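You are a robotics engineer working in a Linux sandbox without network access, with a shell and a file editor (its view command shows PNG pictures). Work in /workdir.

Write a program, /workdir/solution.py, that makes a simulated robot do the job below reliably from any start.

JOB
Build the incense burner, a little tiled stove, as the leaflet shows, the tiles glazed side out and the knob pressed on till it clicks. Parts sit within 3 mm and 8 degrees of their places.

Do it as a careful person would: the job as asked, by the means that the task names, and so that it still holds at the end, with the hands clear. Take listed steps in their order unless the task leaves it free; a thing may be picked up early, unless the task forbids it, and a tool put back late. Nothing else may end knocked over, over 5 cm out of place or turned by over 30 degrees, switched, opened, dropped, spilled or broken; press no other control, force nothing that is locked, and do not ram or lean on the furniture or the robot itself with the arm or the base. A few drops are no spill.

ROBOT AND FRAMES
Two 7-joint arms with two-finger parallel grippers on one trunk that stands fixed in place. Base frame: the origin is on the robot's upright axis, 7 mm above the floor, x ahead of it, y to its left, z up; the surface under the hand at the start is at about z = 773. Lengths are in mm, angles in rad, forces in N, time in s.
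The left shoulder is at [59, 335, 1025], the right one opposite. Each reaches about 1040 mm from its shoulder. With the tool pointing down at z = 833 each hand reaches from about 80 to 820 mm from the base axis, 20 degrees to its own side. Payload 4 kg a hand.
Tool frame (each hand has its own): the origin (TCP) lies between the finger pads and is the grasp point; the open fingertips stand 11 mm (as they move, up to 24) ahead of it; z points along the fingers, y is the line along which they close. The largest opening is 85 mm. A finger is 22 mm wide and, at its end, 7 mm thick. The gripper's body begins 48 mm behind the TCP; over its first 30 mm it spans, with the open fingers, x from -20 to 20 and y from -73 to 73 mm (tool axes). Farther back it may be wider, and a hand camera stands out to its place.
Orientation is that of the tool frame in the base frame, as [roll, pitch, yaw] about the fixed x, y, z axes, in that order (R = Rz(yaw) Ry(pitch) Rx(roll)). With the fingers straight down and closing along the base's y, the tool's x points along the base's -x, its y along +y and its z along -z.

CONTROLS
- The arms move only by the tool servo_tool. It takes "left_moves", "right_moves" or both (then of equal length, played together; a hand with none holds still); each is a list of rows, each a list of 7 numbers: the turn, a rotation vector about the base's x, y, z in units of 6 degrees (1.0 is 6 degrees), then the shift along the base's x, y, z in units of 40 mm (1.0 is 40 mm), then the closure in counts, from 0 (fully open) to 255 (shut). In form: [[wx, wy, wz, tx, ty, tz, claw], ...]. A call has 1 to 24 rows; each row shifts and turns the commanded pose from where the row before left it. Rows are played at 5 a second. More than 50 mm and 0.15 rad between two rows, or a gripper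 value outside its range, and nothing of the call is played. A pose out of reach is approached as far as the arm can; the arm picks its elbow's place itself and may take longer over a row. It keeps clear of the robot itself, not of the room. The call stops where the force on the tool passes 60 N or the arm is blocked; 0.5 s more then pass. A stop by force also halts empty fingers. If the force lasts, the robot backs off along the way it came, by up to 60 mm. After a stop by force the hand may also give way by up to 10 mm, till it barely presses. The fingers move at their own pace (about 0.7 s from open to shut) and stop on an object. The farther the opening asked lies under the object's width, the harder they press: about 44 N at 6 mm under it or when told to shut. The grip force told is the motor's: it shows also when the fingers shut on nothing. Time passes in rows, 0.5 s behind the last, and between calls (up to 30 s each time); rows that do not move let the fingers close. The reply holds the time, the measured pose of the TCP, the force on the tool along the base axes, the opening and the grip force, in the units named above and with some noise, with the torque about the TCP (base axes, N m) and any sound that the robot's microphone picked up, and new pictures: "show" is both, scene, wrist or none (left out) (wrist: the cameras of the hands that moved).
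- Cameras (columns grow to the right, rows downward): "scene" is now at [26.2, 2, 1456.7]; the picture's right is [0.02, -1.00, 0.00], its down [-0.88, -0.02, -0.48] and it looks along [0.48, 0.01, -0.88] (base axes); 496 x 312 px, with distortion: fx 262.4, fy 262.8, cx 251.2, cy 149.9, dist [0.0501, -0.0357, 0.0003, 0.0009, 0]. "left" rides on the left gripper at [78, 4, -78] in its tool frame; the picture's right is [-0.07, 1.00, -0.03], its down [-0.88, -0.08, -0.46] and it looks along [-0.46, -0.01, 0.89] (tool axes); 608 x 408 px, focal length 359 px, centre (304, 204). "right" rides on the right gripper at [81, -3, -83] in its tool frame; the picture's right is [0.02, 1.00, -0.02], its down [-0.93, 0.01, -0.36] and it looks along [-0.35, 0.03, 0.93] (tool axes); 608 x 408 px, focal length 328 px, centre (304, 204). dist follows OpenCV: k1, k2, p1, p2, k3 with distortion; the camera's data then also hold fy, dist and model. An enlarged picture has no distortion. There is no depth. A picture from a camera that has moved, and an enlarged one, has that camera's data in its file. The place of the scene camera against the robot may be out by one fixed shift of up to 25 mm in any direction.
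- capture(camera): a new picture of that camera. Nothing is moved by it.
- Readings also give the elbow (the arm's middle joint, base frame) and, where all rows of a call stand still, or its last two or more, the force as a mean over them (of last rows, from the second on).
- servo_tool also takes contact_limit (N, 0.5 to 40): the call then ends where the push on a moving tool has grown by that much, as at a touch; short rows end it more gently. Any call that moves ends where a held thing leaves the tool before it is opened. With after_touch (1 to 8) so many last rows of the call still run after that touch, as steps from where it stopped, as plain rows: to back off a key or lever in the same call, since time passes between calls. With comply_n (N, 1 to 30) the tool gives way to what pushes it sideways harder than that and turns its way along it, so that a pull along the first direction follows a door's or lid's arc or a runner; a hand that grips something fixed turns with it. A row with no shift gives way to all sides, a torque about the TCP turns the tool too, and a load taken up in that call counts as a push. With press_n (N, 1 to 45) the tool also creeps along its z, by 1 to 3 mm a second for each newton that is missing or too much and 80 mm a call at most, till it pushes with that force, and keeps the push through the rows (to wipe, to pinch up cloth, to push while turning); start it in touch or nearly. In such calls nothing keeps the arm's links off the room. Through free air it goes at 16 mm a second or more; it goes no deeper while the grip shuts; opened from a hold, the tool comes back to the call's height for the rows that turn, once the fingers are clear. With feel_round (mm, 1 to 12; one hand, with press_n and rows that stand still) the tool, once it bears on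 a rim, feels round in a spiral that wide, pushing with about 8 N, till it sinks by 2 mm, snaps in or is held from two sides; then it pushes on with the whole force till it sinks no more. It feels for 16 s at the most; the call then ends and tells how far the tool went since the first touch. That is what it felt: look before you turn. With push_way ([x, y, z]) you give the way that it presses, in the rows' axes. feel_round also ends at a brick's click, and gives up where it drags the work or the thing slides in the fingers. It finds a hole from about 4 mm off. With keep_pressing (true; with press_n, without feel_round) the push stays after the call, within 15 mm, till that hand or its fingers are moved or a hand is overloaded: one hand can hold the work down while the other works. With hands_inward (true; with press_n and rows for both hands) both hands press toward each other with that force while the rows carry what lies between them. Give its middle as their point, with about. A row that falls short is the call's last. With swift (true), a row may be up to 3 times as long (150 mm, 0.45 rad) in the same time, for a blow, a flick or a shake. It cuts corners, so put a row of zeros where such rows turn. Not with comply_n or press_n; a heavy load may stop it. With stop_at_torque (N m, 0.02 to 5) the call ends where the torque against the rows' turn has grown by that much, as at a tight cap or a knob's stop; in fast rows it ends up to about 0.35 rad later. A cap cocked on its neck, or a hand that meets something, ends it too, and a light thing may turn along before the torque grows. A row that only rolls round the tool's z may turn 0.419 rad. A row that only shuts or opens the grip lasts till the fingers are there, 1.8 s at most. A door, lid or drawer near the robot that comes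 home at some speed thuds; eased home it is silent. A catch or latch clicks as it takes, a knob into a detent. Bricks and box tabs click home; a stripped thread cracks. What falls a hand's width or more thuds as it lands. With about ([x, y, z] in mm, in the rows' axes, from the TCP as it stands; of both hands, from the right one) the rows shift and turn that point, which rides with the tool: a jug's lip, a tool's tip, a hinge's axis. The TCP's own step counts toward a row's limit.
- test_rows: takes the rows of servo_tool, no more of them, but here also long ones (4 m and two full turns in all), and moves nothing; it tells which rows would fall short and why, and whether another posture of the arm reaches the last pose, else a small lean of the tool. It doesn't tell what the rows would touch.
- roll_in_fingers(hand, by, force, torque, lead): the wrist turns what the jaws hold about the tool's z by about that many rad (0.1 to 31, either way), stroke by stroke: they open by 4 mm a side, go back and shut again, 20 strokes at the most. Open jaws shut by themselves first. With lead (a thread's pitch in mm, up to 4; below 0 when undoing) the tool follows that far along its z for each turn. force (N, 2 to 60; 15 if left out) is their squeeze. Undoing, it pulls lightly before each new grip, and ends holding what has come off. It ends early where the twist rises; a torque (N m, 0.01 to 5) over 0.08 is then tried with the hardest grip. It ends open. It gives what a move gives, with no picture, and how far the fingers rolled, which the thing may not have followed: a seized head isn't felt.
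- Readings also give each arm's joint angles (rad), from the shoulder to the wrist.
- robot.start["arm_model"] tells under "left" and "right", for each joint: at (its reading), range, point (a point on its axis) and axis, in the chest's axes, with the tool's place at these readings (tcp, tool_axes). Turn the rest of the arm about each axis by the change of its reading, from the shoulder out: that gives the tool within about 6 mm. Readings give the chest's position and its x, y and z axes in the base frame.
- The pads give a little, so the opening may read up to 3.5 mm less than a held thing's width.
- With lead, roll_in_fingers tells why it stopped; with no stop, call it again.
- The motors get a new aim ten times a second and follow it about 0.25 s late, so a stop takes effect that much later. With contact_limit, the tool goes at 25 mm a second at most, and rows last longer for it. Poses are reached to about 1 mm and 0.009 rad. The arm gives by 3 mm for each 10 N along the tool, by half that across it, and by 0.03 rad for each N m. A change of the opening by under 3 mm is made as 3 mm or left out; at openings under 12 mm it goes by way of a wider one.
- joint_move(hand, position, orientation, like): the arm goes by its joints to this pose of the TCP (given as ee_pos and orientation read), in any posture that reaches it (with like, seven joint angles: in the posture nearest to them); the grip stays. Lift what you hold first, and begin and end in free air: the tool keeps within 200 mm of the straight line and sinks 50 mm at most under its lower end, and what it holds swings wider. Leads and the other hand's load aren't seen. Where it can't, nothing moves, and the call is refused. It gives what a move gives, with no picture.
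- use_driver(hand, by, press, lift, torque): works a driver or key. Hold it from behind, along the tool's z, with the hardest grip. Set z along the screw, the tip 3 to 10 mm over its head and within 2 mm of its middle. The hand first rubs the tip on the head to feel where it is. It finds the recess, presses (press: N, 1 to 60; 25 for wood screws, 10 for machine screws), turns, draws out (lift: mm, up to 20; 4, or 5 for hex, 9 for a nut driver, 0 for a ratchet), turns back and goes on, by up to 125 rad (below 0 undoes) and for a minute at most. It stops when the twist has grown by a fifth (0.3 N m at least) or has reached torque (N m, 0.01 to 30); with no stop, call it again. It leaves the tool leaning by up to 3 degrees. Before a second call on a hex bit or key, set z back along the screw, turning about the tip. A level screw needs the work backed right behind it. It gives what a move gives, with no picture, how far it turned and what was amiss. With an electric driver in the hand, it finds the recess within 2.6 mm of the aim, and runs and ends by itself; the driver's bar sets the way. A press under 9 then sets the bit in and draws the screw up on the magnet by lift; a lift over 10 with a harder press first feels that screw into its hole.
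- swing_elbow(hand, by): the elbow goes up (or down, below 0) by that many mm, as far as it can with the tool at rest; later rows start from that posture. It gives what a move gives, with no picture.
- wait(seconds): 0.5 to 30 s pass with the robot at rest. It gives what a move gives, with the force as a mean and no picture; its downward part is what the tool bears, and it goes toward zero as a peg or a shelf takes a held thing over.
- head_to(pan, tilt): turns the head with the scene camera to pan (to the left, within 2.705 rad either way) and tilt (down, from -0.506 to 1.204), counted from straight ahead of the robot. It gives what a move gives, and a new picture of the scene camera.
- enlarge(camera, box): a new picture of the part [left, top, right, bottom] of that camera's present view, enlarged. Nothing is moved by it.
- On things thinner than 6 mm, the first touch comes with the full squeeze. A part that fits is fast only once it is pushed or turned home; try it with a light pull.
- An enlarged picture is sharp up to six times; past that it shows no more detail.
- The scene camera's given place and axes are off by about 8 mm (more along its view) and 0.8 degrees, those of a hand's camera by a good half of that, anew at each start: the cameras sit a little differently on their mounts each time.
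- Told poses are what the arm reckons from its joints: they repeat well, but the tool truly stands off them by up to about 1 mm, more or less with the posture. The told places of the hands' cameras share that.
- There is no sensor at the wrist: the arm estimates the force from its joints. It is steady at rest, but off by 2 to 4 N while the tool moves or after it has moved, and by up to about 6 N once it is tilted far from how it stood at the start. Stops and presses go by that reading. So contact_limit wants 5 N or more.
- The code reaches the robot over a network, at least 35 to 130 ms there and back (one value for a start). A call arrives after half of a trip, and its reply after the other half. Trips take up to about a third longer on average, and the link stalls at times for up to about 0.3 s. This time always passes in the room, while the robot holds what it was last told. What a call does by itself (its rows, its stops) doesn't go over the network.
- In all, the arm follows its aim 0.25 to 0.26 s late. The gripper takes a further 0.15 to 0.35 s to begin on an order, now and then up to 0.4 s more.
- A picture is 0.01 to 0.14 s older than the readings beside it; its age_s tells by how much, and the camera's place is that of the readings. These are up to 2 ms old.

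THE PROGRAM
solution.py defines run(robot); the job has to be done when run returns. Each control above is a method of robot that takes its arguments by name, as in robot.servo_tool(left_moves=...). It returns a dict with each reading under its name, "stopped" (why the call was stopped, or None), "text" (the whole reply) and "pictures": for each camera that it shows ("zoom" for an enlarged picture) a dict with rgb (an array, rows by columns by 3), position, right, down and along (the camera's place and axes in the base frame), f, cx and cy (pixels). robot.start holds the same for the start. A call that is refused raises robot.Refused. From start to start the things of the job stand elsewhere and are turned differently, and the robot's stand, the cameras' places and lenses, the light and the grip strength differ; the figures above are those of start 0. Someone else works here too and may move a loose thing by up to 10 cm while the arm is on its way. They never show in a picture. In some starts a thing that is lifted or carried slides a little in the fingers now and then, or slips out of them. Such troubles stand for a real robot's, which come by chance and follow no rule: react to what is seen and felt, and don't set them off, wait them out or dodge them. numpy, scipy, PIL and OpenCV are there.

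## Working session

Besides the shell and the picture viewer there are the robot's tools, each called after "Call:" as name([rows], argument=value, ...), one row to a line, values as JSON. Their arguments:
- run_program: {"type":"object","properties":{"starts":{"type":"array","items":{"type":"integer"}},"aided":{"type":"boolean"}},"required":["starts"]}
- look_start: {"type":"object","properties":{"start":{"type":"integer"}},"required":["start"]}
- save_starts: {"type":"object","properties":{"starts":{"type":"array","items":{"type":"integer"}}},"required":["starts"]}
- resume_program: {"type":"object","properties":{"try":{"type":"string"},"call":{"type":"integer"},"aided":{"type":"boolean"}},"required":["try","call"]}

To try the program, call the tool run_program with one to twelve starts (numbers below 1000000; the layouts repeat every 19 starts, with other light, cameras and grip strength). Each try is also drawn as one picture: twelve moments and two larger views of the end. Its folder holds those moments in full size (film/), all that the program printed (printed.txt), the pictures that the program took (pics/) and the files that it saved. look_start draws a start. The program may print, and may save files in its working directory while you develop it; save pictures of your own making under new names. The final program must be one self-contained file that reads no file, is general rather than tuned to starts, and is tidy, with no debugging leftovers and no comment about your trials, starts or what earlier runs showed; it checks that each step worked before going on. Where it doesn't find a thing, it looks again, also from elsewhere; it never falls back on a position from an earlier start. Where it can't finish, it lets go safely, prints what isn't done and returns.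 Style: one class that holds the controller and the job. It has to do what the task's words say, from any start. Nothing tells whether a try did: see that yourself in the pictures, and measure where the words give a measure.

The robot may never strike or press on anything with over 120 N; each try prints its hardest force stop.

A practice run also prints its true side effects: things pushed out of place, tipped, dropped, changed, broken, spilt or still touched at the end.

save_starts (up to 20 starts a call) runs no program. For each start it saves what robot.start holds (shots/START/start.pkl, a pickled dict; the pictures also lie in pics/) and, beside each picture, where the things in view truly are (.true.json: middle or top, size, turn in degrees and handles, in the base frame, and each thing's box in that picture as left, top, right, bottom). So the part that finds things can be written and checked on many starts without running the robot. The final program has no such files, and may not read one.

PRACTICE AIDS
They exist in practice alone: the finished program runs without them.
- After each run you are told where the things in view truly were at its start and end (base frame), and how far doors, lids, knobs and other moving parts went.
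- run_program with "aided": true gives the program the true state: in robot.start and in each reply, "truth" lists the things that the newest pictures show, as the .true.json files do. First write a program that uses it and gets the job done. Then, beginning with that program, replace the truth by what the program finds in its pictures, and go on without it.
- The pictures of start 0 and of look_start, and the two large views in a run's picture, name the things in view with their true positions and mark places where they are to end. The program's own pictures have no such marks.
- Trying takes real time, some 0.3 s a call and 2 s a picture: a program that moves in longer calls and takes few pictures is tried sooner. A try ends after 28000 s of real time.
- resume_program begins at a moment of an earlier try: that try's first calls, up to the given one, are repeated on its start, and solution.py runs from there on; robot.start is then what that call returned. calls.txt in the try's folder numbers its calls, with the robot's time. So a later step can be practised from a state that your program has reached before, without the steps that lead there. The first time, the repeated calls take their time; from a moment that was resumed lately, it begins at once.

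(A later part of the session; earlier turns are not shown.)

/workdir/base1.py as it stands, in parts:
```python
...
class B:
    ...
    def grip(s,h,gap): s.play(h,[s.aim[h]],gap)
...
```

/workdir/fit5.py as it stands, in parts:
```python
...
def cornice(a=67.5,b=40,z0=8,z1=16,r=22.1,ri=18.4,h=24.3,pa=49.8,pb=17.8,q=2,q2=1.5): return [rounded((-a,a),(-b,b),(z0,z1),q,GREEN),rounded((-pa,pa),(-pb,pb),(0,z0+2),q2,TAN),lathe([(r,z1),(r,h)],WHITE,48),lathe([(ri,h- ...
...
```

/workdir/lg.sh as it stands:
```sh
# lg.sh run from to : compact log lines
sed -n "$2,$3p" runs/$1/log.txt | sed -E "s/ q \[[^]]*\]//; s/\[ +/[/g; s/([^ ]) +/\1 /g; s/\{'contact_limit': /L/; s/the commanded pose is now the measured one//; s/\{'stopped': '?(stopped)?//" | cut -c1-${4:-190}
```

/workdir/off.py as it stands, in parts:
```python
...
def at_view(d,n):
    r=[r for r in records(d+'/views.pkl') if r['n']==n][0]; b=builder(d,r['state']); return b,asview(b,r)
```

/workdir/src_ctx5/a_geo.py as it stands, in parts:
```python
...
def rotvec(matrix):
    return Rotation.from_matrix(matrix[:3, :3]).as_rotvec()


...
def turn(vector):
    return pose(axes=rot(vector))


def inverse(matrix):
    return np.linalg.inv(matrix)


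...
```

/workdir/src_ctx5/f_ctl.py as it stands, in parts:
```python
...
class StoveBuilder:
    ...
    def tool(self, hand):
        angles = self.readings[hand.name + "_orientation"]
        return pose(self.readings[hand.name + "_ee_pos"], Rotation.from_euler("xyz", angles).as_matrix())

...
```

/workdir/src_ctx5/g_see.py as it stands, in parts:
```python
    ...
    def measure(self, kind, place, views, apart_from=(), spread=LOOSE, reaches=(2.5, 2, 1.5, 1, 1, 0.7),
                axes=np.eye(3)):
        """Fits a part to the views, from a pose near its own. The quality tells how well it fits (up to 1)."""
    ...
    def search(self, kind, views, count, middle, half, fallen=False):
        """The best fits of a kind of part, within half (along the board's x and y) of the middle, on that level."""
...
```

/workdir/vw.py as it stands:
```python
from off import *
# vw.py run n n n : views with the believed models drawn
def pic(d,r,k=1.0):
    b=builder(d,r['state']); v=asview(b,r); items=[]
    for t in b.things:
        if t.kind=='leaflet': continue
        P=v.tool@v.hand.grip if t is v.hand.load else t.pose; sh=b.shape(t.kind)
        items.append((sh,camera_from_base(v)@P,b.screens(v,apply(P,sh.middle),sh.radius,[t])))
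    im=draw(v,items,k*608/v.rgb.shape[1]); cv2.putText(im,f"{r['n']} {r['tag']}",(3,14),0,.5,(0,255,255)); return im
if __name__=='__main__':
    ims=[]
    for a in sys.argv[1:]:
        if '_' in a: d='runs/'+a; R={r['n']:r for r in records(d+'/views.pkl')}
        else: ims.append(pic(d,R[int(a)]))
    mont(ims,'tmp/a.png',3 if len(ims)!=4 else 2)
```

```bash
cd /workdir && n=$(grep -n 'fill #449' runs/022_start83/log.txt | head -1 | cut -d: -f1); sh lg.sh 022_start83 $((n+28)) $((n+62)) 110; cat t46.py
```

```text
   . r #512 6 [411.82 -172.53 1015.66] err [0.98 -0.07 0.24] F [2.2, -0.8, 0.4] gap 85.2 0.1 t 799.8 
   view 89 find_again
   . r #518 7 [555.37 -171.91 1014.04] err [1.13 -0.39 0.36] F [-0.2, -1.8, -1.4] gap 85.2 0.1 t 803.2 
   view 90 find_again
   . r #524 5 [487.94 -315.36 1025.27] err [0.76 -0.34 0.13] F [1.1, 1.1, -1.4] gap 85.2 0.1 t 806.2 
   view 91 find_again
  = measure <fit dome q0.08 s0.15 c0.27 n362 v[-0.3 -0.31 -0.36 0.04 0.03 -0. ] [538.61 140.58 888.56] z[0.03 
  = search [] 24.2s
  = search [] 65.8s
  = search [] 1.6s
 !! fill no dome is in sight
recover #529
fill #530 <dome dome>
 find_again #530 <dome> [539.75 139.78 888.89] z[0. -0. 1.] y78.8
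   . r #531 7 [390.2 -535.3 1054.9] err [0.7 -0.8 -0.1] F [1.1, 0.8, -1.0] gap 85.2 0.1 t 840.4 
   . l #532 8 [537.19 317.7 1016.26] err [-0.89 -1.8 0.54] F [-0.5, -0.2, -0.5] gap 85.2 0.0 t 842.6 
   view 92 find_again
   . l #538 7 [396.54 277.48 1015.13] err [-1.24 -0.78 0.47] F [1.3, 0.1, 0.2] gap 85.2 0.1 t 846.1 
   view 93 find_again
   . l #544 6 [390.52 477.39 1015.06] err [-0.32 -0.89 0.64] F [-0.6, -2.5, 0.4] gap 85.2 0.1 t 850.1 
   view 94 find_again
   . l #550 7 [532.38 477.63 1016.21] err [-1.28 -0.73 0.59] F [0.8, -0.4, -1.4] gap 85.2 0.1 t 854.3 
   view 95 find_again
   . l #556 5 [457.15 620.61 1025.82] err [-1.35 -1.71 0.98] F [1.3, -1.5, 0.4] gap 85.2 0.1 t 857.2 
   view 96 find_again
   . l #562 6 [394.2 526.5 1054.9] err [-0.3 -1.8 0.9] F [-1.0, 0.4, 0.9] gap 85.2 0.0 t 861.1 
   . r #563 15 [550.55 -11.98 1013.98] err [1.55 -0.62 1.72] F [0.7, -0.2, -2.2] gap 85.2 0.0 t 865.5 
   view 97 find_again
   . r #569 7 [405.81 27.38 1015.59] err [2.19 -0.08 0.51] F [1.5, -1.0, 0.4] gap 85.2 0.0 t 869.6 
   view 98 find_again
   . r #575 6 [411.82 -172.53 1015.66] err [1.98 -0.87 0.34] F [0.5, 0.5, -0.5] gap 85.2 0.1 t 872.9 
   view 99 find_again
   . r #581 7 [555.37 -171.91 1014.04] err [2.33 -0.09 -0.04] F [-0.4, 1.4, 1.0] gap 85.2 0.0 t 876.2 
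   view 100 find_again
   . r #587 5 [487.94 -315.36 1025.27] err [1.26 -1.14 -0.27] F [0.7, 1.5, -0.7] gap 85.2 0.0 t 879.3 
from off import *
np.set_printoptions(precision=2,suppress=True,linewidth=200)
ims=[]
for a in sys.argv[1:]:
    run,n,kind=a.split(':'); n=int(n); d='runs/'+run
    R=[r for r in records(d+'/views.pkl') if n<=r['n']<n+3]
    b=builder(d,R[0]['state']); V=[asview(b,r) for r in R]
    e=[e for e in b.missing if e.kind==kind and e.near is not None][0]
    b.look_around=lambda *a: V; b.sweep=lambda: V
    seat=[s for s in b.seats if s.kind==kind and not getattr(s,'done',s.part)][0]
    t=time.time(); k=list(b.things); b.find_again(e,b.seat_pose(seat)); p=b.things[-1]
    if any(p is x for x in k): print(a,'not found'); continue
    print(a,'q%.2f'%b.measure(kind,p.pose,V,[p]).quality,p.pose[:3,3],p.pose[2,:3],'%.1fs'%(time.time()-t))
    ims+=show(b,kind,p.pose,V,3,200,[p]); t=time.time()
    b.brush=2.5
    try:
        pl=b.plan([p],b.endings(p,[seat]),budget=25) or b.detour([p],seat)
        print('   ',pl.hand.name,pl.seat.name,'cost %.1f w%.1f'%(pl.cost,pl.grasp.width),pl.grasp.local[:3,3],pl.grasp.local[:3,2],'%.1fs'%(time.time()-t))
    except Setback as x: print('   ',x,'%.1fs'%(time.time()-t))
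mont(ims,'tmp/a.png',6)
```

```bash
cd /workdir && python vw.py 022_start83 78 79 80 81 89 90
```

```text
(no output)
```

View /workdir/tmp/a.png

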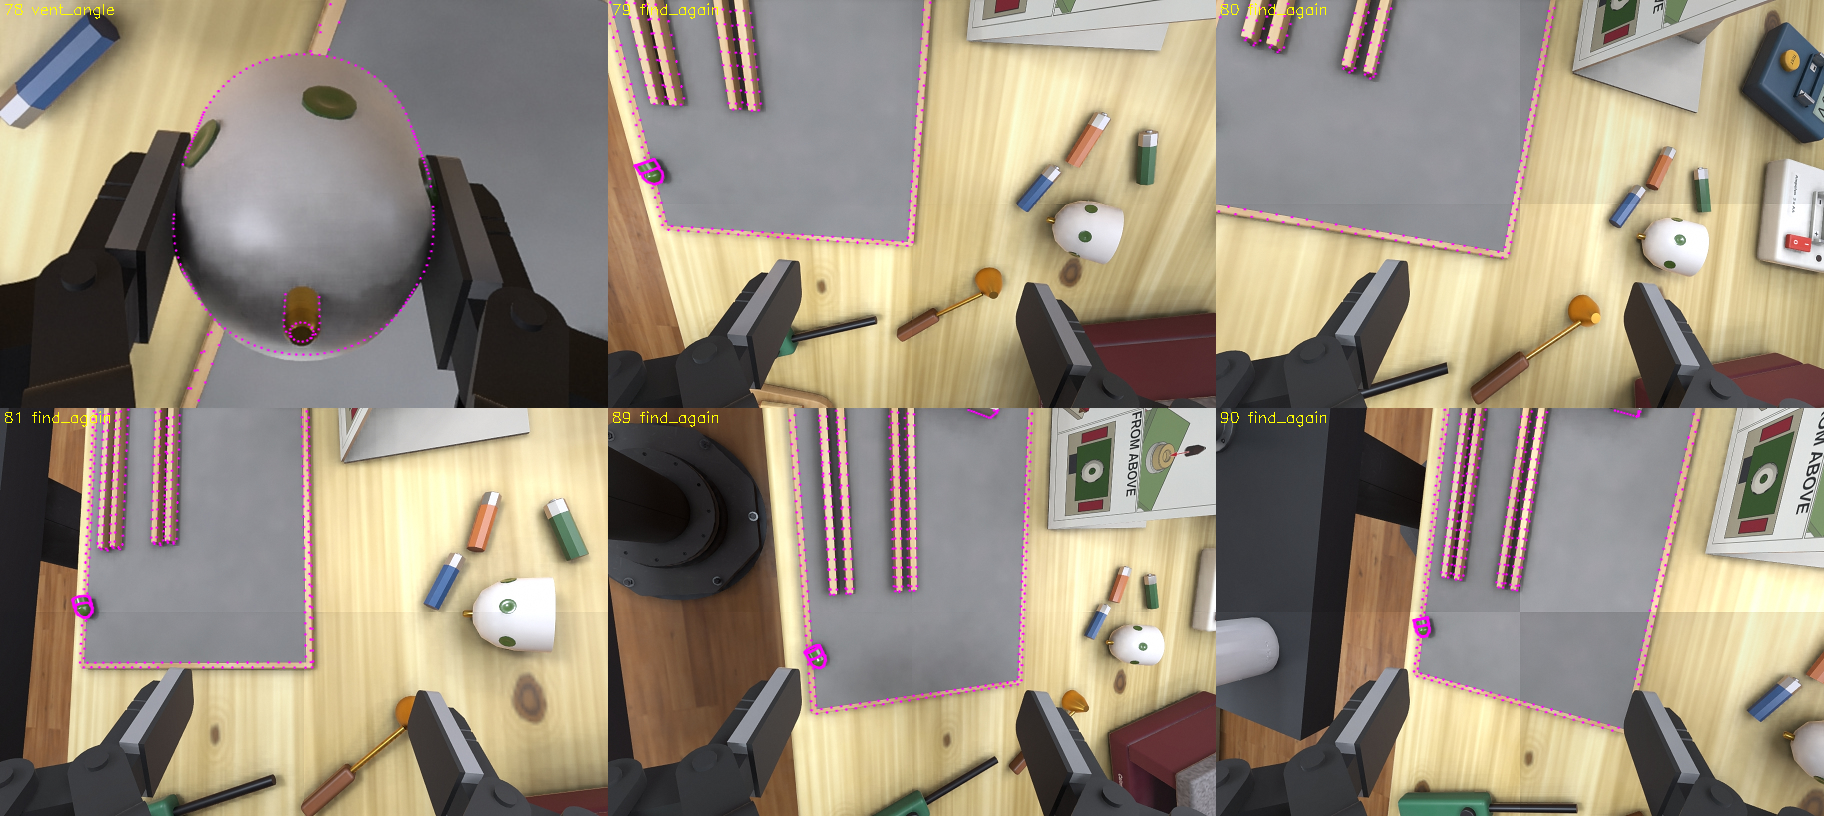

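```bash
cd /workdir && for r in 012 013 014 015 016 021 022; do for d in runs/${r}_*; do echo -n "$(basename $d): "; sort $d/printed.txt | uniq -c | grep -v 'is built' | cut -c5-60 | tr '\n' ';' | cut -c1-170; echo; done; done | grep -v ': $'; grep FINAL runs/02[12]_*/log.txt | sed -E 's/ +/ /g'; python t60.py 022_start25 022_start95 022_start97
```

```text
012_start0:   1 Not done: cone, dome, knob;  1 the bench is not where it was;  2 the cone does not go into the cone;

012_start4:   1 Not done: lower back right tile, lower back left til;  1 the left hand did not arrive: stopped in row 3 (left;  3 the tile does not go into the free spot;  1 the tile

013_start0:   1 the tile does not go into its place;

013_start2:   1 something is in the right hand's way;

013_start3:   1 the bench does not go into its place;

013_start5:   2 the bench does not go into its place;  1 the fingers missed the bench;  1 the fingers missed the knob;  1 the knob slipped from the right hand;

013_start6:   1 Not done: knob;  1 the fingers missed the bench;  2 the knob is not where it should be;  1 the left hand did not arrive: stopped in row 4 (left;  1 the left hand did 

013_start8:   1 Not done: knob;  1 the knob is not where it should be;

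015_start25:   1 Not done: knob;  8 no hand can take the knob as it lies;  1 the bench does not go into its place;  1 the dish is not where it should be;  1 the knob slipped from the 

016_start22:   1 the fingers did not get the dish;

016_start45:   1 the fingers did not get the cone;

021_start78:   1 the fingers did not get the bench;

021_start80:   1 no hand can take the tile as it lies;  1 the bench does not go into its place;  1 the dish is not where it should be;  1 the tile slipped from the left hand;

022_start103:   1 Not done: cornice, dish, cone, dome, knob, pressing ;  1 it found no way there; nothing moved;  9 there is no room to put down the cornice;

022_start80:   1 Not done: cornice, dish, cone, dome, knob, pressing ;  1 the cornice does not go into its place;  1 the tile slipped from the left hand;  9 there is no room to put do

022_start83:   1 Not done: dome, knob, pressing the knob home;  8 no dome is in sight;  1 the dome slipped from the right hand;

runs/021_start77/log.txt:FINAL 1.014 cor[ 1.1 -0. 93.2] dom[ 0.6 -0.1 109.6] ben[86.5 -0.2 9.8] ben[-85.9 0.9 9.9] kno[ 0.6 -0.1 160.9]
runs/021_start78/log.txt:FINAL 1.010 cor[ 0.8 0.8 92.5] dom[ 0.7 0.9 108.6] ben[-85.2 0.2 9.5] kno[ 0.9 1.2 159.5] ben[86.3 0.6 9.3]
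runs/021_start79/log.txt:FINAL 1.000 cor[-1.7 0.9 92.5] dom[ -1.3 0.9 108.4] ben[-85.1 -0.4 9.2] ben[85.3 0.1 9.2] kno[ -1.2 1. 158.9]
runs/021_start80/log.txt:FINAL 0.975 cor[-1.5 -0.3 89.5] dom[ -2.2 -0.9 105.3] ben[-82.3 -0.2 10. ] ben[83.5 -0.1 8.9] kno[ -2.1 -1. 154.5]
runs/021_start81/log.txt:FINAL 0.960 cor[-0.3 0.1 88.3] dom[ 0.5 -0.3 103.8] ben[81.9 0.2 9.2] ben[-81.8 -0. 9.5] kno[ 0.6 -0.5 152.3]
runs/021_start82/log.txt:FINAL 1.024 cor[ 0. 0.1 94.2] dom[ 0.7 -0.5 110.7] ben[-87.7 -0.3 9.6] ben[86.6 0.4 9.7] kno[ 0.6 -0.6 162.5]
runs/022_start25/log.txt:FINAL 1.023 cor[ 1.9 0.4 94. ] dom[ 1.2 0.2 110.6] ben[87.2 0.1 9.1] ben[-86.9 0.3 7.5] kno[ 1.3 0.1 162.2]
runs/022_start95/log.txt:FINAL 1.002 cor[-1.5 -0.3 92.4] dom[ -0.5 0.4 108.3] ben[-85.1 -0.5 9.8] ben[85.2 0.5 9.5] kno[ -0.4 0.4 159. ]
runs/022_start97/log.txt:FINAL 1.024 cor[-0.1 0.3 94.7] dom[ -0.6 -0.5 110.9] ben[-86.8 -0.8 10.6] ben[86.9 0.4 10.2] kno[ -0.4 -0.4 162.8]
== 022_start25

 put <left> <cornice fram[0. 0.] 
 centre corn[ 0.5 -0.5] fram[-0.   0.1] corn*[0.9 0.2] 
 put <left> <dish corn[ 0.4 -0.2] dish*[ 1.3 -0.3] 
 centre dish[ 0.9 -0.9] corn[0.7 0.2] fram[-0.5 -0.2] dish[-0.   0.5] corn[0.5 0.7] fram[-0.6 -0.3] dish*[1.1 1.7] 
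 put <left> <cone dish[1.3 2. ] cone*[0.6 1.8] 
 centre cone[2.  2.5] dish[1.4 1.6] fram[0.  0.1] cone[0.8 0.9] dish[1.3 1.3] fram[0.  0.1] cone*[0.9 0.8] 
 put <right> <dome corn[1.5 1.4] dome*[-0.1 -0.6] 
 centre dome[1.9 1. ] corn[1.8 2.6] fram[0.1 0.5] dome[0.6 1.8] corn[1.5 2.6] fram[-0.1  0.5] dome*[0.9 1.7] 
 put <right> <free 
 put <left> <free 
 put <left> <knob dome[0.2 0.7] knob*[1.3 1.9] dome[0.3 0.9] knob*[0.8 1.1] 
 centre dome[1.5 1.3] corn[1.6 0.8] fram[-0.2  0.3] dome[0.6 0.3] corn[1.8 0.7] fram[-0.1  0.2] knob*[-0.4 -0. ] 
 inspect fram[-0.1  0.2]
FINAL 1.023  cor[ 1.9  0.4 94. ] dom[  1.2   0.2 110.6] ben[87.2  0.1  9.1] ben[-86.9   0.3   7.5] kno[  1.3   0.1 162.2]
== 022_start95

 put <left> <cornice fram[0. 0.] 
 centre corn[0.5 0.8] fram[ 0.3 -0.1] corn[ 0.4 -0.4] fram[-0.  -0.3] corn*[ 0.1 -0.3] 
 put <left> <dish corn[-0.3 -0.7] dish*[0.2 1. ] 
 centre dish[-0.4  0.5] corn[-0.1 -0.6] fram[ 0.  -0.6] dish[-0.2 -0.6] corn[-0.2 -1. ] fram[ 0.1 -0.5] dish*[ 0.1 -1. ] 
 put <left> <cone dish[ 0.4 -1.4] cone*[0.3 0.2] 
 centre cone[ 0.2 -0.7] dish[ 0.2 -1.1] fram[ 0.3 -0.3] cone*[ 0.2 -1.2] 
 put <right> <dome corn[-0.3 -0.4] dome*[-0.9 -1.3] 
 centre dome[-0.5 -0.2] corn[-0.4 -1.1] fram[0.2 0.1] dome*[-0.3 -0.1] 
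 put <left> <free 
 put <right> <knob dome[-0.2 -0. ] knob*[ 0.6 -0.9] 
 centre dome[ 0.5 -0.3] corn[-0.1 -0.6] fram[-2.5 -0.2] dome[-0.5 -0.5] corn[-0.1 -0.5] fram[-3.2 -0.1] dome[-2.2 -0.7] corn[-1.2 -0.7] fram[ 0.7 -0.1] knob*[-0.9 -0.1] 
 inspect fram[ 0.3 -0. ]
FINAL 1.002  cor[-1.5 -0.3 92.4] dom[ -0.5   0.4 108.3] ben[-85.1  -0.5   9.8] ben[85.2  0.5  9.5] kno[ -0.4   0.4 159. ]
== 022_start97

 put <left> <cornice fram[0. 0.] 
 centre corn[-0.1  0.2] fram[ 0.4 -0.1] corn*[0.1 0.4] 
 put <left> <dish corn[0.3 0.3] dish*[-0.1 -0.2] 
 centre dish[1.  0.7] corn[0.3 0.2] fram[ 0.2 -0.1] dish[ 0.8 -0.1] corn[0.5 0.4] fram[0.5 0. ] dish*[ 0.7 -0. ] 
 put <left> <cone dish[ 0.4 -0.3] cone*[ 1.4 -0.6] 
 centre cone[-0.2 -0.2] dish[0.2 0.4] fram[ 0.4 -0.1] cone*[-0.4 -0.2] 
 put <right> <dome corn[0.1 0.7] dome*[0.9 0.6] 
 centre dome[-0.5  0.3] corn[1.2 1. ] fram[ 0. -0.] dome[0.7 0.1] corn[1.4 1. ] fram[0.3 0. ] dome*[ 0.4 -0.1] 
 put <right> <free 
 put <left> <free 
 put <right> <knob dome[0.4 0. ] knob*[ 0.6 -0.4] 
 centre dome[ 0.1 -0. ] corn[1.4 0.4] fram[ 0.1 -0.1] knob*[ 0.1 -0.2] 
 inspect fram[-0.2 -0.2]
FINAL 1.024  cor[-0.1  0.3 94.7] dom[ -0.6  -0.5 110.9] ben[-86.8  -0.8  10.6] ben[86.9  0.4 10.2] kno[ -0.4  -0.4 162.8]sort: cannot read: 'runs/014_*/printed.txt': No such file or directory
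```

```bash
cd /workdir && cat > t62.py <<'E'
from off import *
import re
np.set_printoptions(precision=1,suppress=True,linewidth=200)
for d in sorted(glob.glob('runs/01[5-9]_*')+glob.glob('runs/02*_*')):
    try: L=open(d+'/log.txt').read()
    except: continue
    m=re.search(r'pick #\d+ <plan (\w+) <cornice.*y(-?[\d.]+)>\n(?:.*\n)*? put #.*cornice>\n(?:.*\n)*? +view (\d+) put',L)
    if not m: continue
    try: b,v=at_view(d,int(m[3]))
    except Exception as e: continue
    h=v.hand
    F=[b.measure('cornice',v.tool@h.grip@turn(Z*a),[v],[h.load],(1,.5,1,.01,.01,.1),(1.5,1,.7,.5),v.tool[:3,:3]) for a in np.arange(-4,5)*.035]
    f=max(F,key=lambda f:f.share); e=inverse(v.tool)@f.pose
    print(d[5:],m[1],m[2],'gap %.1f'%(v.gap-h.width),'%.2f %.2f'%(F[4].share,f.share),(e-h.grip)[:3,3],np.degrees(rotvec(e@inverse(h.grip))))
E
python t62.py
```

```text
015_start20 left 180.0 gap -2.6 0.97 0.97 [ 0.2  0.1 -0.4] [-0.  0.  0.]
015_start21 left -45.0 gap -0.8 0.91 0.93 [-0.5  0.1 -0.1] [ 0.1 -0.1  0.6]
015_start24 left -157.5 gap -0.5 0.93 0.95 [0.4 0.1 0.1] [-0.1 -0.   0.3]
015_start25 left -45.0 gap -0.8 0.93 0.93 [ 0.3 -0.1  0.2] [ 0.1 -0.1  0.3]
015_start26 left -157.5 gap -0.3 0.98 0.98 [ 0.1 -0.1  0.1] [ 0.   0.  -0.1]
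015_start27 left -135.0 gap -0.7 0.97 0.97 [ 0.4 -0.1 -0.3] [ 0.1 -0.2 -0. ]
017_start38 left -22.5 gap -0.4 0.97 0.98 [ 0.1  0.2 -0.1] [ 0.1 -0.   0.2]
017_start41 left 180.0 gap -2.6 0.95 0.95 [ 0.3 -0.1 -0.6] [ 0.  -0.2 -0.2]
017_start64 left -90.0 gap -0.4 0.97 0.97 [0.1 0.1 0.1] [-0.1  0.1 -0.2]
017_start65 left -67.5 gap -0.9 0.96 0.99 [-0.1 -0.1 -0.2] [-0.  -0.  -0.2]
018_start39 left -112.5 gap -1.7 0.88 0.91 [ 0.4  0.  -0.4] [ 0.1 -0.1  0.5]
018_start40 left -45.0 gap -1.2 0.90 0.93 [-0.3  0.  -0. ] [ 0.1 -0.   0.4]
018_start43 left -90.0 gap -0.9 0.78 0.81 [ 0.2  0.1 -0.2] [-0.1 -0.2 -0. ]
018_start44 left -22.5 gap -0.4 0.91 0.94 [-0.8  0.1 -0.2] [-0.1 -0.3  0.5]
018_start57 left -90.0 gap -0.2 0.97 0.97 [ 0.5 -0.2 -0.4] [0.2 0.1 0.2]
018_start61 left -135.0 gap -1.5 0.90 0.90 [-0.5  0.1 -0.3] [-0.1 -0.1 -0. ]
020_start60 left -67.5 gap -1.7 0.90 0.91 [-0.4  0.2 -0.4] [-0.2 -0.1 -0.6]
020_start63 left 180.0 gap -2.3 0.85 0.95 [-0.2  0.1  0.1] [-0.  -0.1  0.4]
020_start76 left -157.5 gap -0.4 0.96 0.97 [ 0.4  0.1 -0. ] [-0.1 -0.1 -0.2]
020_start83 left -135.0 gap -0.8 0.95 0.96 [-0.2  0.  -0.1] [-0.1  0.  -0.4]
021_start77 left -157.5 gap -0.2 0.95 0.95 [-0.1  0.1 -0.3] [-0.1 -0.1 -0.2]
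021_start78 left -157.5 gap -0.2 0.96 0.96 [-0.1 -0.   0.2] [-0.   0.  -0.1]
021_start79 left -157.5 gap -0.5 0.91 0.91 [-0.   0.1  0.1] [-0.  -0.   0.3]
021_start80 left -90.0 gap -0.3 0.95 0.95 [ 0.5  0.  -0.4] [ 0.1 -0.2  0. ]
021_start81 left -67.5 gap -1.7 0.92 0.93 [ 0.  -0.  -0.1] [0.  0.1 0.1]
021_start82 left -22.5 gap -0.5 0.93 0.93 [ 0.2  0.1 -0. ] [ 0.1 -0.   0.4]
022_start25 left -22.5 gap -0.4 0.86 0.96 [-0.2  0.1  0.4] [-0.1 -0.1  0.4]
022_start80 left -67.5 gap -2.3 0.70 0.97 [ 0.2 -0.1 -0.4] [ 0.2 -0.  -4.3]
022_start83 left -90.0 gap -0.4 0.95 0.95 [-0.8 -0.1 -0.1] [ 0.   0.  -0.1]
022_start95 left -157.5 gap -0.4 0.91 0.94 [ 0.  -0.   0.1] [ 0.  -0.1 -0.5]
022_start97 left -22.5 gap -0.2 0.93 0.93 [ 0.2  0.  -0.1] [ 0.1 -0.1 -0.1]
```

```bash
cd /workdir && ls runs/022_start25/film | head -30; ls runs/022_start25/pics | tail -4; find runs/022_start25 -name '*true*' | head -3; cat t60.py; n=$(grep -n 'fill #.*dish' runs/022_start25/log.txt | head -1 | cut -d: -f1); sh lg.sh 022_start25 $((n+10)) $((n+42)) 150
```

```text
00_0s.png
01_26s.png
02_64s.png
03_89s.png
04_147s.png
05_217s.png
06_277s.png
07_383s.png
08_480s.png
09_595s.png
10_822s.png
11_906s.png
618_zoom.json
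618_zoom.png
619_zoom.json
619_zoom.png
import re,sys
import numpy as np
np.set_printoptions(precision=1,suppress=True,linewidth=200)
def vec(s): return np.array([float(x) for x in s.replace(',',' ').split()])
for d in sys.argv[1:]:
    L=open(f'runs/{d}/log.txt').read().split('\n')
    i=[k for k,l in enumerate(L) if re.match(rf' *put #\d+ <\w+> <cornice',l)][0]; print('==',d); F=None; o=[]; last=None
    sc=float([l for l in L if l.startswith('FINAL')][0].split()[1])
    for l in L[i:]:
        m=re.match(r' *(put #\d+ <\w+> <\w+|centre|inspect|pick)',l)
        if m:
            if m.group(1)!='pick': o.append('\n '+re.sub(r'#\d+ ','',m.group(1)))
            last=None
        m=re.search(r'<fit (\w+) q\S+ s(\S+) c\S+ n(\S+) .*\] (\[[^\]]*\]) z\[.*y(\S+)>',l)
        if not m: continue
        p=vec(m.group(4)[1:-1]); k=m.group(1)
        if k=='frame':
            y=np.radians(float(m.group(5))); B=np.array([[np.cos(y),np.sin(y),0],[-np.sin(y),np.cos(y),0],[0,0,1]]); p=p+sc*8.8*B[1]
            if F is None: F,A=p,B
        q=(A@(p-F))[:2]
        if np.hypot(*q)<8:
            if last==(k,'level' in l): o.pop()
            o.append(f"{k[:4]}{'' if 'level' in l else '*'}{q}"); last=(k,'level' in l)
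    print(' '.join(o)); print([l for l in L if l.startswith('FINAL')][0])
   . l #378 5 [438.57 -125.42 871.79] err [0.33 -0.48 -0.09] F [0.9, -0.4, -2.2] gap 35.5 88.2 t 634.3 
 put #378 <left> <dish dish>
   . l #379 14 [424.48 31.79 951.8 ] err [0.52 0.31 -0.1 ] F [-0.4, -0.9, -1.3] gap 35.5 88.3 t 637.8 
   view 68 put
  = measure_level <fit cornice q0.81 s0.90 c0.90 n230 v[-0.29 -1.4 0. 0. 0. 0. ] [424.14 32.71 873. ] z[0. -0. 1.] y-102.5> 0.1s
  sight_load #381 <left> <>
   = measure <fit dish q0.82 s0.93 c0.95 n134 v[-0.93 -0.06 -0.03 0. 0. -0. ] [423.82 31.91 919.38] z[0. 0. 1.] y167.2> 0.0s
  = sight_load 0.96 0.0s
   . l #382 3 [425.13 32.13 933.8 ] err [-0.23 -0.43 -0.3 ] F [0.5, -0.8, -0.3] gap 35.5 87.7 t 640.4 L8} 
   . l #383 1 [425.13 32.13 933.8 ] err [-0.13 -0.03 -0. ] F [0.1, -1.2, -0.3] gap 35.5 87.9 t 641.1 L8} 
   . l #384 13 [425.13 32.13 911.52] err [0.67 -0.13 10.48] F [0.4, -0.5, 0.3] gap 35.5 87.9 t 643.9 L7} "stopped in row 11 (left hand): the force on 
  centre #384 <left> <dish [424.14 32.71 889.57] z[0. -0. 1.] y167.5>
    . l #385 1 [425.13 32.13 922. ] err [-0.13 -0.03 -0.2 ] F [0.8, -0.3, 1.1] gap 35.5 88.2 t 644.6 
    view 69 centre
   = measure_level <fit dish q0.80 s0.94 c0.94 n100 v[-0.8 1.72 0. -0. 0. 0. ] [423.33 32.43 889.57] z[0. -0. 1.] y167.5> 0.1s
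   = measure_level <fit cornice q0.76 s0.85 c0.93 n196 v[0.27 -2.32 0. 0. -0. -0. ] [424.41 32.39 873. ] z[-0. -0. 1.] y-102.6> 0.1s
   = measure_level <fit frame q0.39 s0.75 c0.21 n474 v[0.01 2.53 0. 0. 0. -0. ] [415.53 35.56 779.51] z[0. 0. 1.] y-102.5> 0.2s
    . l #388 1 [426.03 32.58 922.1 ] err [0.37 0.52 0. ] F [0.0, 0.4, 0.7] gap 35.5 87.9 t 646.8 L8} 
    . l #389 1 [426.03 32.58 922.1 ] err [0.27 0.52 0. ] F [0.1, 0.5, 0.6] gap 35.5 87.7 t 647.6 L8} 
    view 70 centre
   = measure_level <fit dish q0.79 s0.94 c0.94 n100 v[0.27 1.49 0. 0. 0. 0. ] [424.89 33.01 889.57] z[0. -0. 1.] y167.6> 0.1s
   = measure_level <fit cornice q0.81 s0.88 c0.95 n195 v[0.85 1.76 0. 0. -0. -0. ] [424.98 32.48 873. ] z[-0. -0. 1.] y-102.6> 0.1s
   = measure_level <fit frame q0.40 s0.75 c0.22 n483 v[-0.04 -1.39 0. -0. 0. -0. ] [415.48 35.63 779.51] z[0. 0. 1.] y-102.5> 0.2s
   . l #392 1 [426.03 32.58 922.1 ] err [0.27 0.52 0. ] F [0.2, 0.5, 0.6] gap 35.5 88.2 t 649.8 
   . l #393 1 [426.03 32.58 922.1 ] err [0.27 -0.68 -0.3 ] F [0.5, -0.8, 0.7] gap 48.1 0.0 t 650.9 
   . l #394 5 [426.03 32.58 982.1 ] err [0.27 -0.38 0. ] F [0.7, -1.0, -1.4] gap 48.1 0.0 t 652.5 
   view 71 put
  = measure <fit dish q0.58 s0.97 c0.37 n120 v[0.91 -1.32 -0. 0. 0. -0. ] [425.81 31.69 889.56] z[0. -0. 1.] y167.5> 0.0s
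  = measure <fit dish q0.58 s0.98 c0.36 n120 v[0.5 -3.24 -0. 0. 0. -0. ] [425.81 31.73 889.56] z[0. -0. 1.] y167.5> 0.0s
  = measure <fit dish q0.58 s0.97 c0.37 n120 v[1.33 0.61 -0. -0. 0. -0. ] [425.81 31.67 889.56] z[0. -0. 1.] y167.4> 0.0s
  = measure <fit dish q0.58 s0.97 c0.37 n120 v[0.01 -0.04 0. -0. 0. -0. ] [425.82 31.69 889.57] z[0. -0. 1.] y167.4> 0.0s
fill #396 <cone cone>
 pick #396 <plan left <cone [382.7 -236.61 780.45] z[-0.01 -0.01 1. ] y2.1> to cone cost 1.8 w13.7 gap26 [0. 0. 31.13] z[0. 0. -1.] y180.0>
```

```bash
cd /workdir && n=$(grep -n 'put #.*<knob knob' runs/022_start95/log.txt | head -1 | cut -d: -f1); sh lg.sh 022_start95 $((n+5)) $((n+38)) 200; V=$(sh lg.sh 022_start95 $n $((n+38)) | grep 'view' | awk '{print $2}' | head -4| tr '\n' ' '); python vw.py 022_start95 $V
```

```text
   = measure <fit knob q0.74 s0.94 c0.87 n79 v[-0.21 0.01 -0. 0. -0. -0. ] [487.06 8.09 968.98] z[-0. -0. 1.] y-19.8> 0.0s
  = sight_load 0.21 0.0s
   . r #484 3 [487.36 6.89 978.22] err [0.24 0.41 -0.42] F [-1.0, 0.2, 1.1] gap 16.1 94.4 t 831.1 L8} 
   . r #485 1 [487.36 6.89 978.22] err [0.14 0.31 -0.32] F [-1.2, 0.3, 1.0] gap 16.1 94.4 t 831.9 L8} 
   . r #486 13 [487.36 6.89 956.01] err [0.14 0.91 11.89] F [-1.2, 0.2, 1.9] gap 16.1 94.4 t 834.5 L7} "stopped in row 10 (right hand): the force on the tool changed by as much as was asked; the comma
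   . r #487 10 [487.36 6.89 967.9 ] err [0.74 1.11 -1.3 ] F [-1.5, -0.1, 14.3] gap 16.1 95.0 t 837.1 {'press_n': 14, 'push_way': [0, 0, -1]} {'heard': 'snap'}
   . r #488 5 [487.37 6.9 974.59] err [0.53 0.7 -7.89] F [-0.6, 0.9, 2.0] gap 16.1 94.7 t 838.2 L5} "stopped in row 3 (right hand): the force on the tool changed by as much as was asked; the commanded
  centre #488 <right> <dome [487.53 6.97 889.05] z[0. 0. 1.] y99.9>
    . r #489 1 [487.37 6.9 966.7 ] err [-0.37 0.3 0.1 ] F [-0.5, 0.8, 1.0] gap 16.1 94.4 t 839.0 
    view 88 centre
   = measure_level <fit dome q0.63 s0.87 c0.61 n117 v[-0.57 0.5 -0. -0. -0. -0. ] [486.96 7.47 889.05] z[0. 0. 1.] y99.8> 0.1s
   = measure_level <fit cornice q0.83 s0.94 c0.93 n137 v[-0.12 0.27 0. -0. -0. 0. ] [487.62 7.53 872.79] z[0. -0. 1.] y160.4> 0.1s
   = measure_level <fit frame q0.47 s0.72 c0.44 n148 v[0.38 -0.64 -0. -0. -0. 0. ] [492.68 14.66 781.03] z[0. 0. 1.] y160.5> 0.1s
    . r #492 1 [488.71 6.77 967.1 ] err [0.59 0.03 -0.3 ] F [-0.9, 1.1, 0.8] gap 16.1 94.5 t 841.4 L8} 
    . r #493 1 [488.71 6.77 967.1 ] err [-0.51 0.33 -0.2 ] F [-0.8, 0.9, 0.3] gap 16.1 94.5 t 842.2 L8} 
    . r #494 1 [488.71 6.77 967.1 ] err [-0.41 0.33 -0.2 ] F [-0.8, 0.9, 0.5] gap 16.1 94.6 t 843.0 L8} 
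    view 89 centre
   = measure_level <fit dome q0.65 s0.89 c0.61 n117 v[-0.3 -2. -0. -0. -0. -0. ] [487.96 7.27 889.05] z[0. 0. 1.] y99.7> 0.1s
   = measure_level <fit cornice q0.83 s0.94 c0.95 n136 v[-0.18 0.18 0. -0. 0. 0. ] [487.55 7.44 872.79] z[0. -0. 1.] y160.4> 0.1s
   = measure_level <fit frame q0.57 s0.87 c0.47 n119 v[1.06 -0.96 -0. -0. -0. 0. ] [493.35 14.34 781.03] z[0. 0. 1.] y160.5> 0.2s
    . r #497 1 [489.32 6.57 967.2 ] err [-0.42 -0.77 -0.3 ] F [-0.9, 1.1, 0.8] gap 16.1 94.2 t 845.4 L8} 
    . r #498 1 [489.32 6.57 967.2 ] err [0.78 0.33 0.5 ] F [-0.8, 0.3, -0.3] gap 16.1 94.7 t 846.2 L8} 
    . r #499 1 [489.32 6.57 967.2 ] err [0.28 0.33 0.3 ] F [-0.2, 0.3, 0.0] gap 16.1 94.4 t 847.0 L8} 
    view 90 centre
   = measure_level <fit dome q0.66 s0.90 c0.62 n117 v[2.32 -0.18 -0. -0. -0. 0. ] [489.59 6.89 889.05] z[0. 0. 1.] y99.8> 0.1s
   = measure_level <fit cornice q0.82 s0.93 c0.95 n136 v[1.02 0.02 0. -0. -0. 0. ] [488.75 7.28 872.79] z[0. -0. 1.] y160.3> 0.1s
   = measure_level <fit frame q0.46 s0.69 c0.44 n222 v[-0.65 0.34 -0. 0. 0. 0. ] [489.64 15.65 781.03] z[0. 0. 1.] y160.5> 0.2s
    . r #502 1 [488.04 7.12 967.5 ] err [-0.44 -0.02 -0.4 ] F [0.0, 1.1, 0.0] gap 16.1 95.3 t 849.4 L8} 
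   . r #503 1 [488.04 7.12 967.1 ] err [-0.24 -0.12 0. ] F [0.2, 0.9, -0.1] gap 16.1 94.7 t 850.2 
   . r #504 1 [488.04 7.12 967.1 ] err [-0.24 -0.12 0. ] F [0.0, 0.9, 0.3] gap 28.1 0.1 t 851.4 
   . r #505 5 [488.04 7.12 1027.1 ] err [-0.64 0.18 0.4 ] F [0.2, -0.9, -1.6] gap 27.6 0.1 t 853.1 
   view 91 put
  = measure <fit knob q0.71 s0.89 c0.75 n118 v[0.99 -0.57 0.02 0. 0. -0. ] [488.27 6.73 937.67] z[0. 0. 1.] y-20.4> 0.0s
  = measure <fit knob q0.71 s0.89 c0.76 n118 v[1.66 1.29 0.02 0. 0. -0. ] [488.25 6.72 937.67] z[0. 0. 1.] y-20.4> 0.0s
```

View /workdir/tmp/a.png

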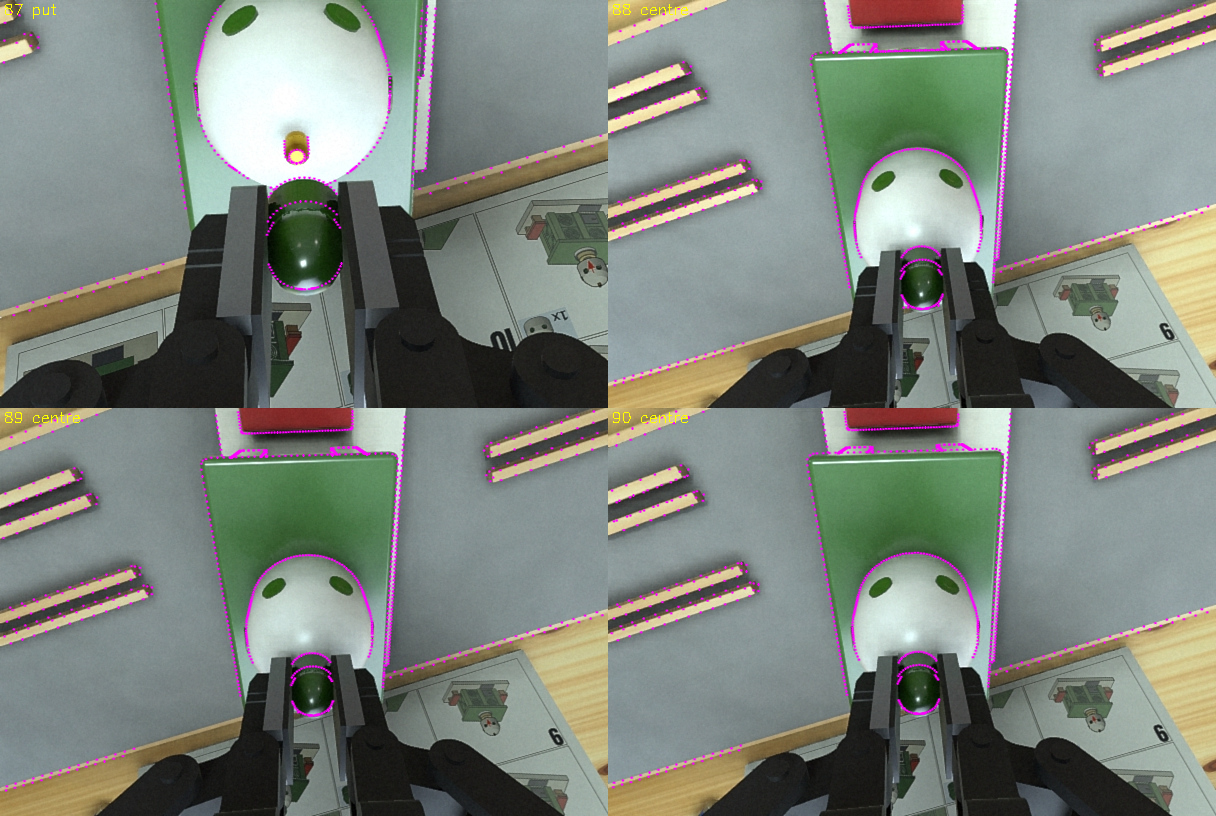

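```bash
cd /workdir && python - <<'E'
import pickle
s=pickle.load(open('runs/022_start103/start.pkl','rb'))
print(s['arm_model']['left']['range'])
E
cat src/e_arm.py
cat > solution.py <<'E'
import numpy as np
def run(robot):
    r=robot.start
    def show(t,r): print(t,np.round(r['left_joint angles'],2).tolist(),r['left_elbow'],r['left_ee_pos'])
    show('start',r)
    like=np.array([-0.55,0.2,0,1.6,0,1.3,2.4])
    p,o=list(r['left_ee_pos']),list(r['left_orientation'])
    def jm(l,p=p):
        nonlocal r
        try:
            r=robot.joint_move(hand='left',position=list(p),orientation=o,like=list(map(float,l))); show('ok',r); return True
        except robot.Refused as e: print('refused',np.round(l,1).tolist(),p,e)
    jm(like)
    jm(like,[p[0],p[1],p[2]+80]) or jm(like,[p[0]+80,p[1],p[2]]) 
    for k in range(3):
        q=np.array(r['left_joint angles'])
        if abs(q[2])<1: break
        jm((q+like)/2)
    jm(like)
E
```

```text
[[-3.05433, 3.05433], [-2.19911, 2.19911], [-3.05433, 3.05433], [0.03491, 2.53073], [-3.05433, 3.05433], [-2.04204, 2.04204], [-3.05433, 3.05433]]


# ---------------------------------------------------------------- the arms' reach

DOWN = np.diag([-1.0, 1.0, -1.0])
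UPPER_ARM, FOREARM, WRIST_TO_TOOL = 420.8, 314.3, 309.5


def tool_axes(spin, pitch=0.0, roll=0.0):
    """Fingers down, spun about the upright, then tipped about the tool's y and x."""
    return rot(Z * spin) @ DOWN @ rot(Y * pitch) @ rot(X * roll)


def lean_and_spin(tool):
    lean = shortest_turn(-Z, tool[:3, 2])
    return rotvec(lean), heading(-lean.T @ tool[:3, 0])


def posture(shoulder, tool):
    """With the elbow up: the margin (mm) to the arm's limits, and the last joint's angle."""
    reach = tool[:3, 3] - WRIST_TO_TOOL * tool[:3, 2] - shoulder
    span = norm(reach)
    way = reach / span
    along = (UPPER_ARM ** 2 - FOREARM ** 2 + span ** 2) / (2 * span)
    up = Z + 0.25 * np.sign(shoulder[1]) * Y
    elbow = along * way + np.sqrt(max(UPPER_ARM ** 2 - along ** 2, 1.0)) * unit(up - (up @ way) * way)
    forearm = unit(reach - elbow) @ tool[:3, :3]
    bend = np.arccos(np.clip(forearm[2], -1, 1))
    margin = min(span - 250, 722 - span, (bend - 0.22) * 200, (1.98 - bend) * 200, reach[0] - 90)
    return margin, heading(forearm)


def straight_path(start, end, extra_spin=0.0, step=42.0):
    """Poses from start (left out) to end, one for each row, slower at both ends."""
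    (lean, spin), (end_lean, end_spin) = lean_and_spin(start), lean_and_spin(end)
    swing, shift = wrap(end_spin - spin) + extra_spin, end[:3, 3] - start[:3, 3]
    rows = max(norm(shift) / step, (abs(swing) + norm(end_lean - lean)) / 0.14)
    lengths = np.r_[0.5, np.ones(int(np.ceil(rows)) - 1), 0.5] if rows > 0.5 else np.ones(1)
    return [pose(start[:3, 3] + s * shift, rot(lean + s * (end_lean - lean)) @ tool_axes(spin + s * swing))
            for s in np.cumsum(lengths) / lengths.sum()]
```

Call:
resume_program(try="022_start103", call=376)

```text
start 103: the program ran to its end; ended at 633 s after 7 calls; force stops 0; side effects: kachel cornice is still touched; picture: runs/023_start103/film.png
truly, at the start (base frame, mm): model stove frame middle [351.0, 112.0, 842.0], turned 4.0 degrees; model bench middle [358.0, 461.0, 811.0], turned 68.0 degrees; model bench middle [465.0, -322.0, 802.0], turned -1.0 degrees; stove tile middle [355.0, 286.0, 814.0], turned 106.0 degrees; stove tile middle [353.0, -10.0, 814.0], turned 94.0 degrees; stove tile middle [357.0, -74.0, 814.0], turned 93.0 degrees; stove tile middle [362.0, -138.0, 814.0], turned 94.0 degrees; stove cornice middle [431.0, 344.0, 806.0], turned -171.0 degrees; incense cone middle [463.0, -84.0, 806.0], turned -98.0 degrees; stove dome middle [510.0, -181.0, 822.0], turned 154.0 degrees; dome knob middle [327.0, -130.0, 802.0], turned 147.0 degrees; stove leaflet middle [590.0, 127.0, 919.0], turned -86.0 degrees; rechargeable battery middle [560.0, -123.0, 793.0], turned 129.0 degrees; stove work board middle [366.0, 142.0, 796.0], turned -86.0 degrees; rechargeable battery middle [644.0, -206.0, 793.0], turned 124.0 degrees; candle snuffer middle [580.0, -332.0, 802.0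], turned -88.0 degrees
truly, at the end (base frame, mm): model stove frame middle [349.0, 112.0, 842.0], turned 4.0 degrees; model bench middle [431.0, 126.0, 821.0], turned -176.0 degrees; stove tile middle [373.0, 149.0, 869.0], turned -176.0 degrees; stove tile middle [377.0, 96.0, 830.0], turned 4.0 degrees; stove cornice middle [387.0, 534.0, 1028.0], turned 142.0 degrees; incense cone middle [463.0, -84.0, 806.0], turned -98.0 degrees; raclette cheese slice middle [368.0, -567.0, 802.0], turned 105.0 degrees; raclette cheese slice middle [374.0, -636.0, 802.0], turned 100.0 degrees; snack board middle [374.0, -636.0, 792.0], turned 99.0 degrees; candle lighter trigger button middle [475.0, -411.0, 810.0], slid to -0.0 (shut 0.0, open 3.0); candle lighter middle [487.0, -413.0, 797.0], turned -102.0 degrees; raclette cheese slice middle [381.0, -706.0, 802.0], turned 95.0 degrees; raclette pan middle [610.0, -537.0, 795.0], turned -116.0 degrees; tax form pad middle [619.0, 530.0, 791.0], turned -90.0 degrees; raclette pan middle [558.0, -710.0, 795.0], turned -57.0 degrees
truly, parts that move: candle lighter trigger button slides from 0 (shut) to 3 (open) mm: -0 at the start, -0 to -0 on the way, -0 at the end
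start [-2.89, -0.39, -1.91, 1.59, -0.37, 1.43, 2.84] [216.0, 274.9, 1412.1] [386.1, 533.8, 1054.4]
refused [-0.6, 0.2, 0.0, 1.6, 0.0, 1.3, 2.4] [386.1, 533.8, 1054.4] it found no way there; nothing moved
refused [-0.6, 0.2, 0.0, 1.6, 0.0, 1.3, 2.4] [386.1, 533.8, 1134.4] it found no way there; nothing moved
refused [-0.6, 0.2, 0.0, 1.6, 0.0, 1.3, 2.4] [466.1, 533.8, 1054.4] it found no way there; nothing moved
refused [-1.7, -0.1, -1.0, 1.6, -0.2, 1.4, 2.6] [386.1, 533.8, 1054.4] it found no way there; nothing moved
refused [-1.7, -0.1, -1.0, 1.6, -0.2, 1.4, 2.6] [386.1, 533.8, 1054.4] it found no way there; nothing moved
refused [-1.7, -0.1, -1.0, 1.6, -0.2, 1.4, 2.6] [386.1, 533.8, 1054.4] it found no way there; nothing moved
refused [-0.6, 0.2, 0.0, 1.6, 0.0, 1.3, 2.4] [386.1, 533.8, 1054.4] it found no way there; nothing moved
```

```bash
cd /workdir && cat > solution.py <<'E'
import numpy as np
def run(robot):
    r=robot.start
    def show(t,r): print(t,np.round(r['left_joint angles'],2).tolist(),r['left_elbow'],r['left_ee_pos'])
    like=np.array([-0.55,0.2,0,1.6,0,1.3,2.4])
    p,o=list(r['left_ee_pos']),list(r['left_orientation'])
    def jm(l,p=p):
        nonlocal r
        try:
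            r=robot.joint_move(hand='left',position=list(p),orientation=o,like=list(map(float,l))); show('ok',r); return True
        except robot.Refused as e: print('refused',np.round(l,1).tolist(),e)
    jm(r['left_joint angles'],[p[0],p[1],p[2]+20])
    jm([0.24,0.4,1.24,1.6,-0.37,1.4,2.8])
    for k in range(2):
        r=robot.swing_elbow(hand='left',by=60); show('swung',r)
        if jm(like): break
E
python - <<'E'
import glob,re
# joint_moves with a load
n=0;m=0
for d in sorted(glob.glob('/workdir/runs/0[12]*_*')):
    try: C=open(d+'/calls.txt').read(); L=open(d+'/log.txt').read()
    except: continue
    for k in re.findall(r'^(\d+) .*joint_move',C,re.M):
        x=re.search(rf'\. [lr] #{int(k)-1} .* gap (\S+) (\S+) q (\[.*?\])',L); n+=1
        if x and float(x[2])>5: print(d[-12:],k,x[1],x[3])
print(n)
E
```

```text
/017_start65 435 0.0 [-2.9 -0.4 -1.8  1.6 -0.4  1.4  2.9]
/018_start39 590 0.0 [-1.4  0.4 -1.2  1.6  0.4  1.4  2. ]
/018_start43 466 0.0 [-1.4  0.6 -1.5  1.6  0.6  1.5  1.8]
/020_start60 256 0.0 [-1.4  0.4 -1.2  1.6  0.4  1.4  2. ]
114
```

Call:
resume_program(try="022_start103", call=376)

```text
start 103: the program ran to its end; ended at 635 s after 6 calls; force stops 0; side effects: kachel cornice is still touched; picture: runs/024_start103/film.png
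truly, at the start (base frame, mm): model stove frame middle [351.0, 112.0, 842.0], turned 4.0 degrees; model bench middle [358.0, 461.0, 811.0], turned 68.0 degrees; model bench middle [465.0, -322.0, 802.0], turned -1.0 degrees; stove tile middle [355.0, 286.0, 814.0], turned 106.0 degrees; stove tile middle [353.0, -10.0, 814.0], turned 94.0 degrees; stove tile middle [357.0, -74.0, 814.0], turned 93.0 degrees; stove tile middle [362.0, -138.0, 814.0], turned 94.0 degrees; stove cornice middle [431.0, 344.0, 806.0], turned -171.0 degrees; incense cone middle [463.0, -84.0, 806.0], turned -98.0 degrees; stove dome middle [510.0, -181.0, 822.0], turned 154.0 degrees; dome knob middle [327.0, -130.0, 802.0], turned 147.0 degrees; stove leaflet middle [590.0, 127.0, 919.0], turned -86.0 degrees; rechargeable battery middle [560.0, -123.0, 793.0], turned 129.0 degrees; stove work board middle [366.0, 142.0, 796.0], turned -86.0 degrees; rechargeable battery middle [644.0, -206.0, 793.0], turned 124.0 degrees; candle snuffer middle [580.0, -332.0, 802.0], turned -88.0 degrees
truly, at the end (base frame, mm): model stove frame middle [349.0, 112.0, 842.0], turned 4.0 degrees; stove cornice middle [387.0, 534.0, 1046.0], turned 146.0 degrees; raclette cheese slice middle [368.0, -567.0, 802.0], turned 105.0 degrees; raclette cheese slice middle [374.0, -636.0, 802.0], turned 100.0 degrees; snack board middle [374.0, -636.0, 792.0], turned 99.0 degrees; candle lighter trigger button middle [475.0, -411.0, 810.0], slid to -0.0 (shut 0.0, open 3.0); candle lighter middle [487.0, -413.0, 797.0], turned -102.0 degrees; raclette cheese slice middle [381.0, -706.0, 802.0], turned 95.0 degrees; raclette pan middle [610.0, -537.0, 795.0], turned -116.0 degrees; raclette pan middle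 [558.0, -710.0, 795.0], turned -57.0 degrees; tax form pad middle [619.0, 530.0, 791.0], turned -90.0 degrees
truly, parts that move: candle lighter trigger button slides from 0 (shut) to 3 (open) mm: -0 at the start, -0 to -0 on the way, -0 at the end
ok [-2.92, -0.35, -1.97, 1.54, -0.32, 1.47, 2.79] [202.9, 282.9, 1418.3] [386.5, 534.0, 1074.4]
refused [0.2, 0.4, 1.2, 1.6, -0.4, 1.4, 2.8] it found no way there; nothing moved
swung [-2.99, -0.31, -2.1, 1.54, -0.26, 1.45, 2.73] [187.9, 295.0, 1424.1] [386.4, 534.1, 1074.3]
refused [-0.6, 0.2, 0.0, 1.6, 0.0, 1.3, 2.4] it found no way there; nothing moved
swung [-2.99, -0.31, -2.1, 1.54, -0.26, 1.45, 2.73] [187.9, 295.0, 1424.1] [386.5, 533.9, 1074.2]
refused [-0.6, 0.2, 0.0, 1.6, 0.0, 1.3, 2.4] it found no way there; nothing moved
```

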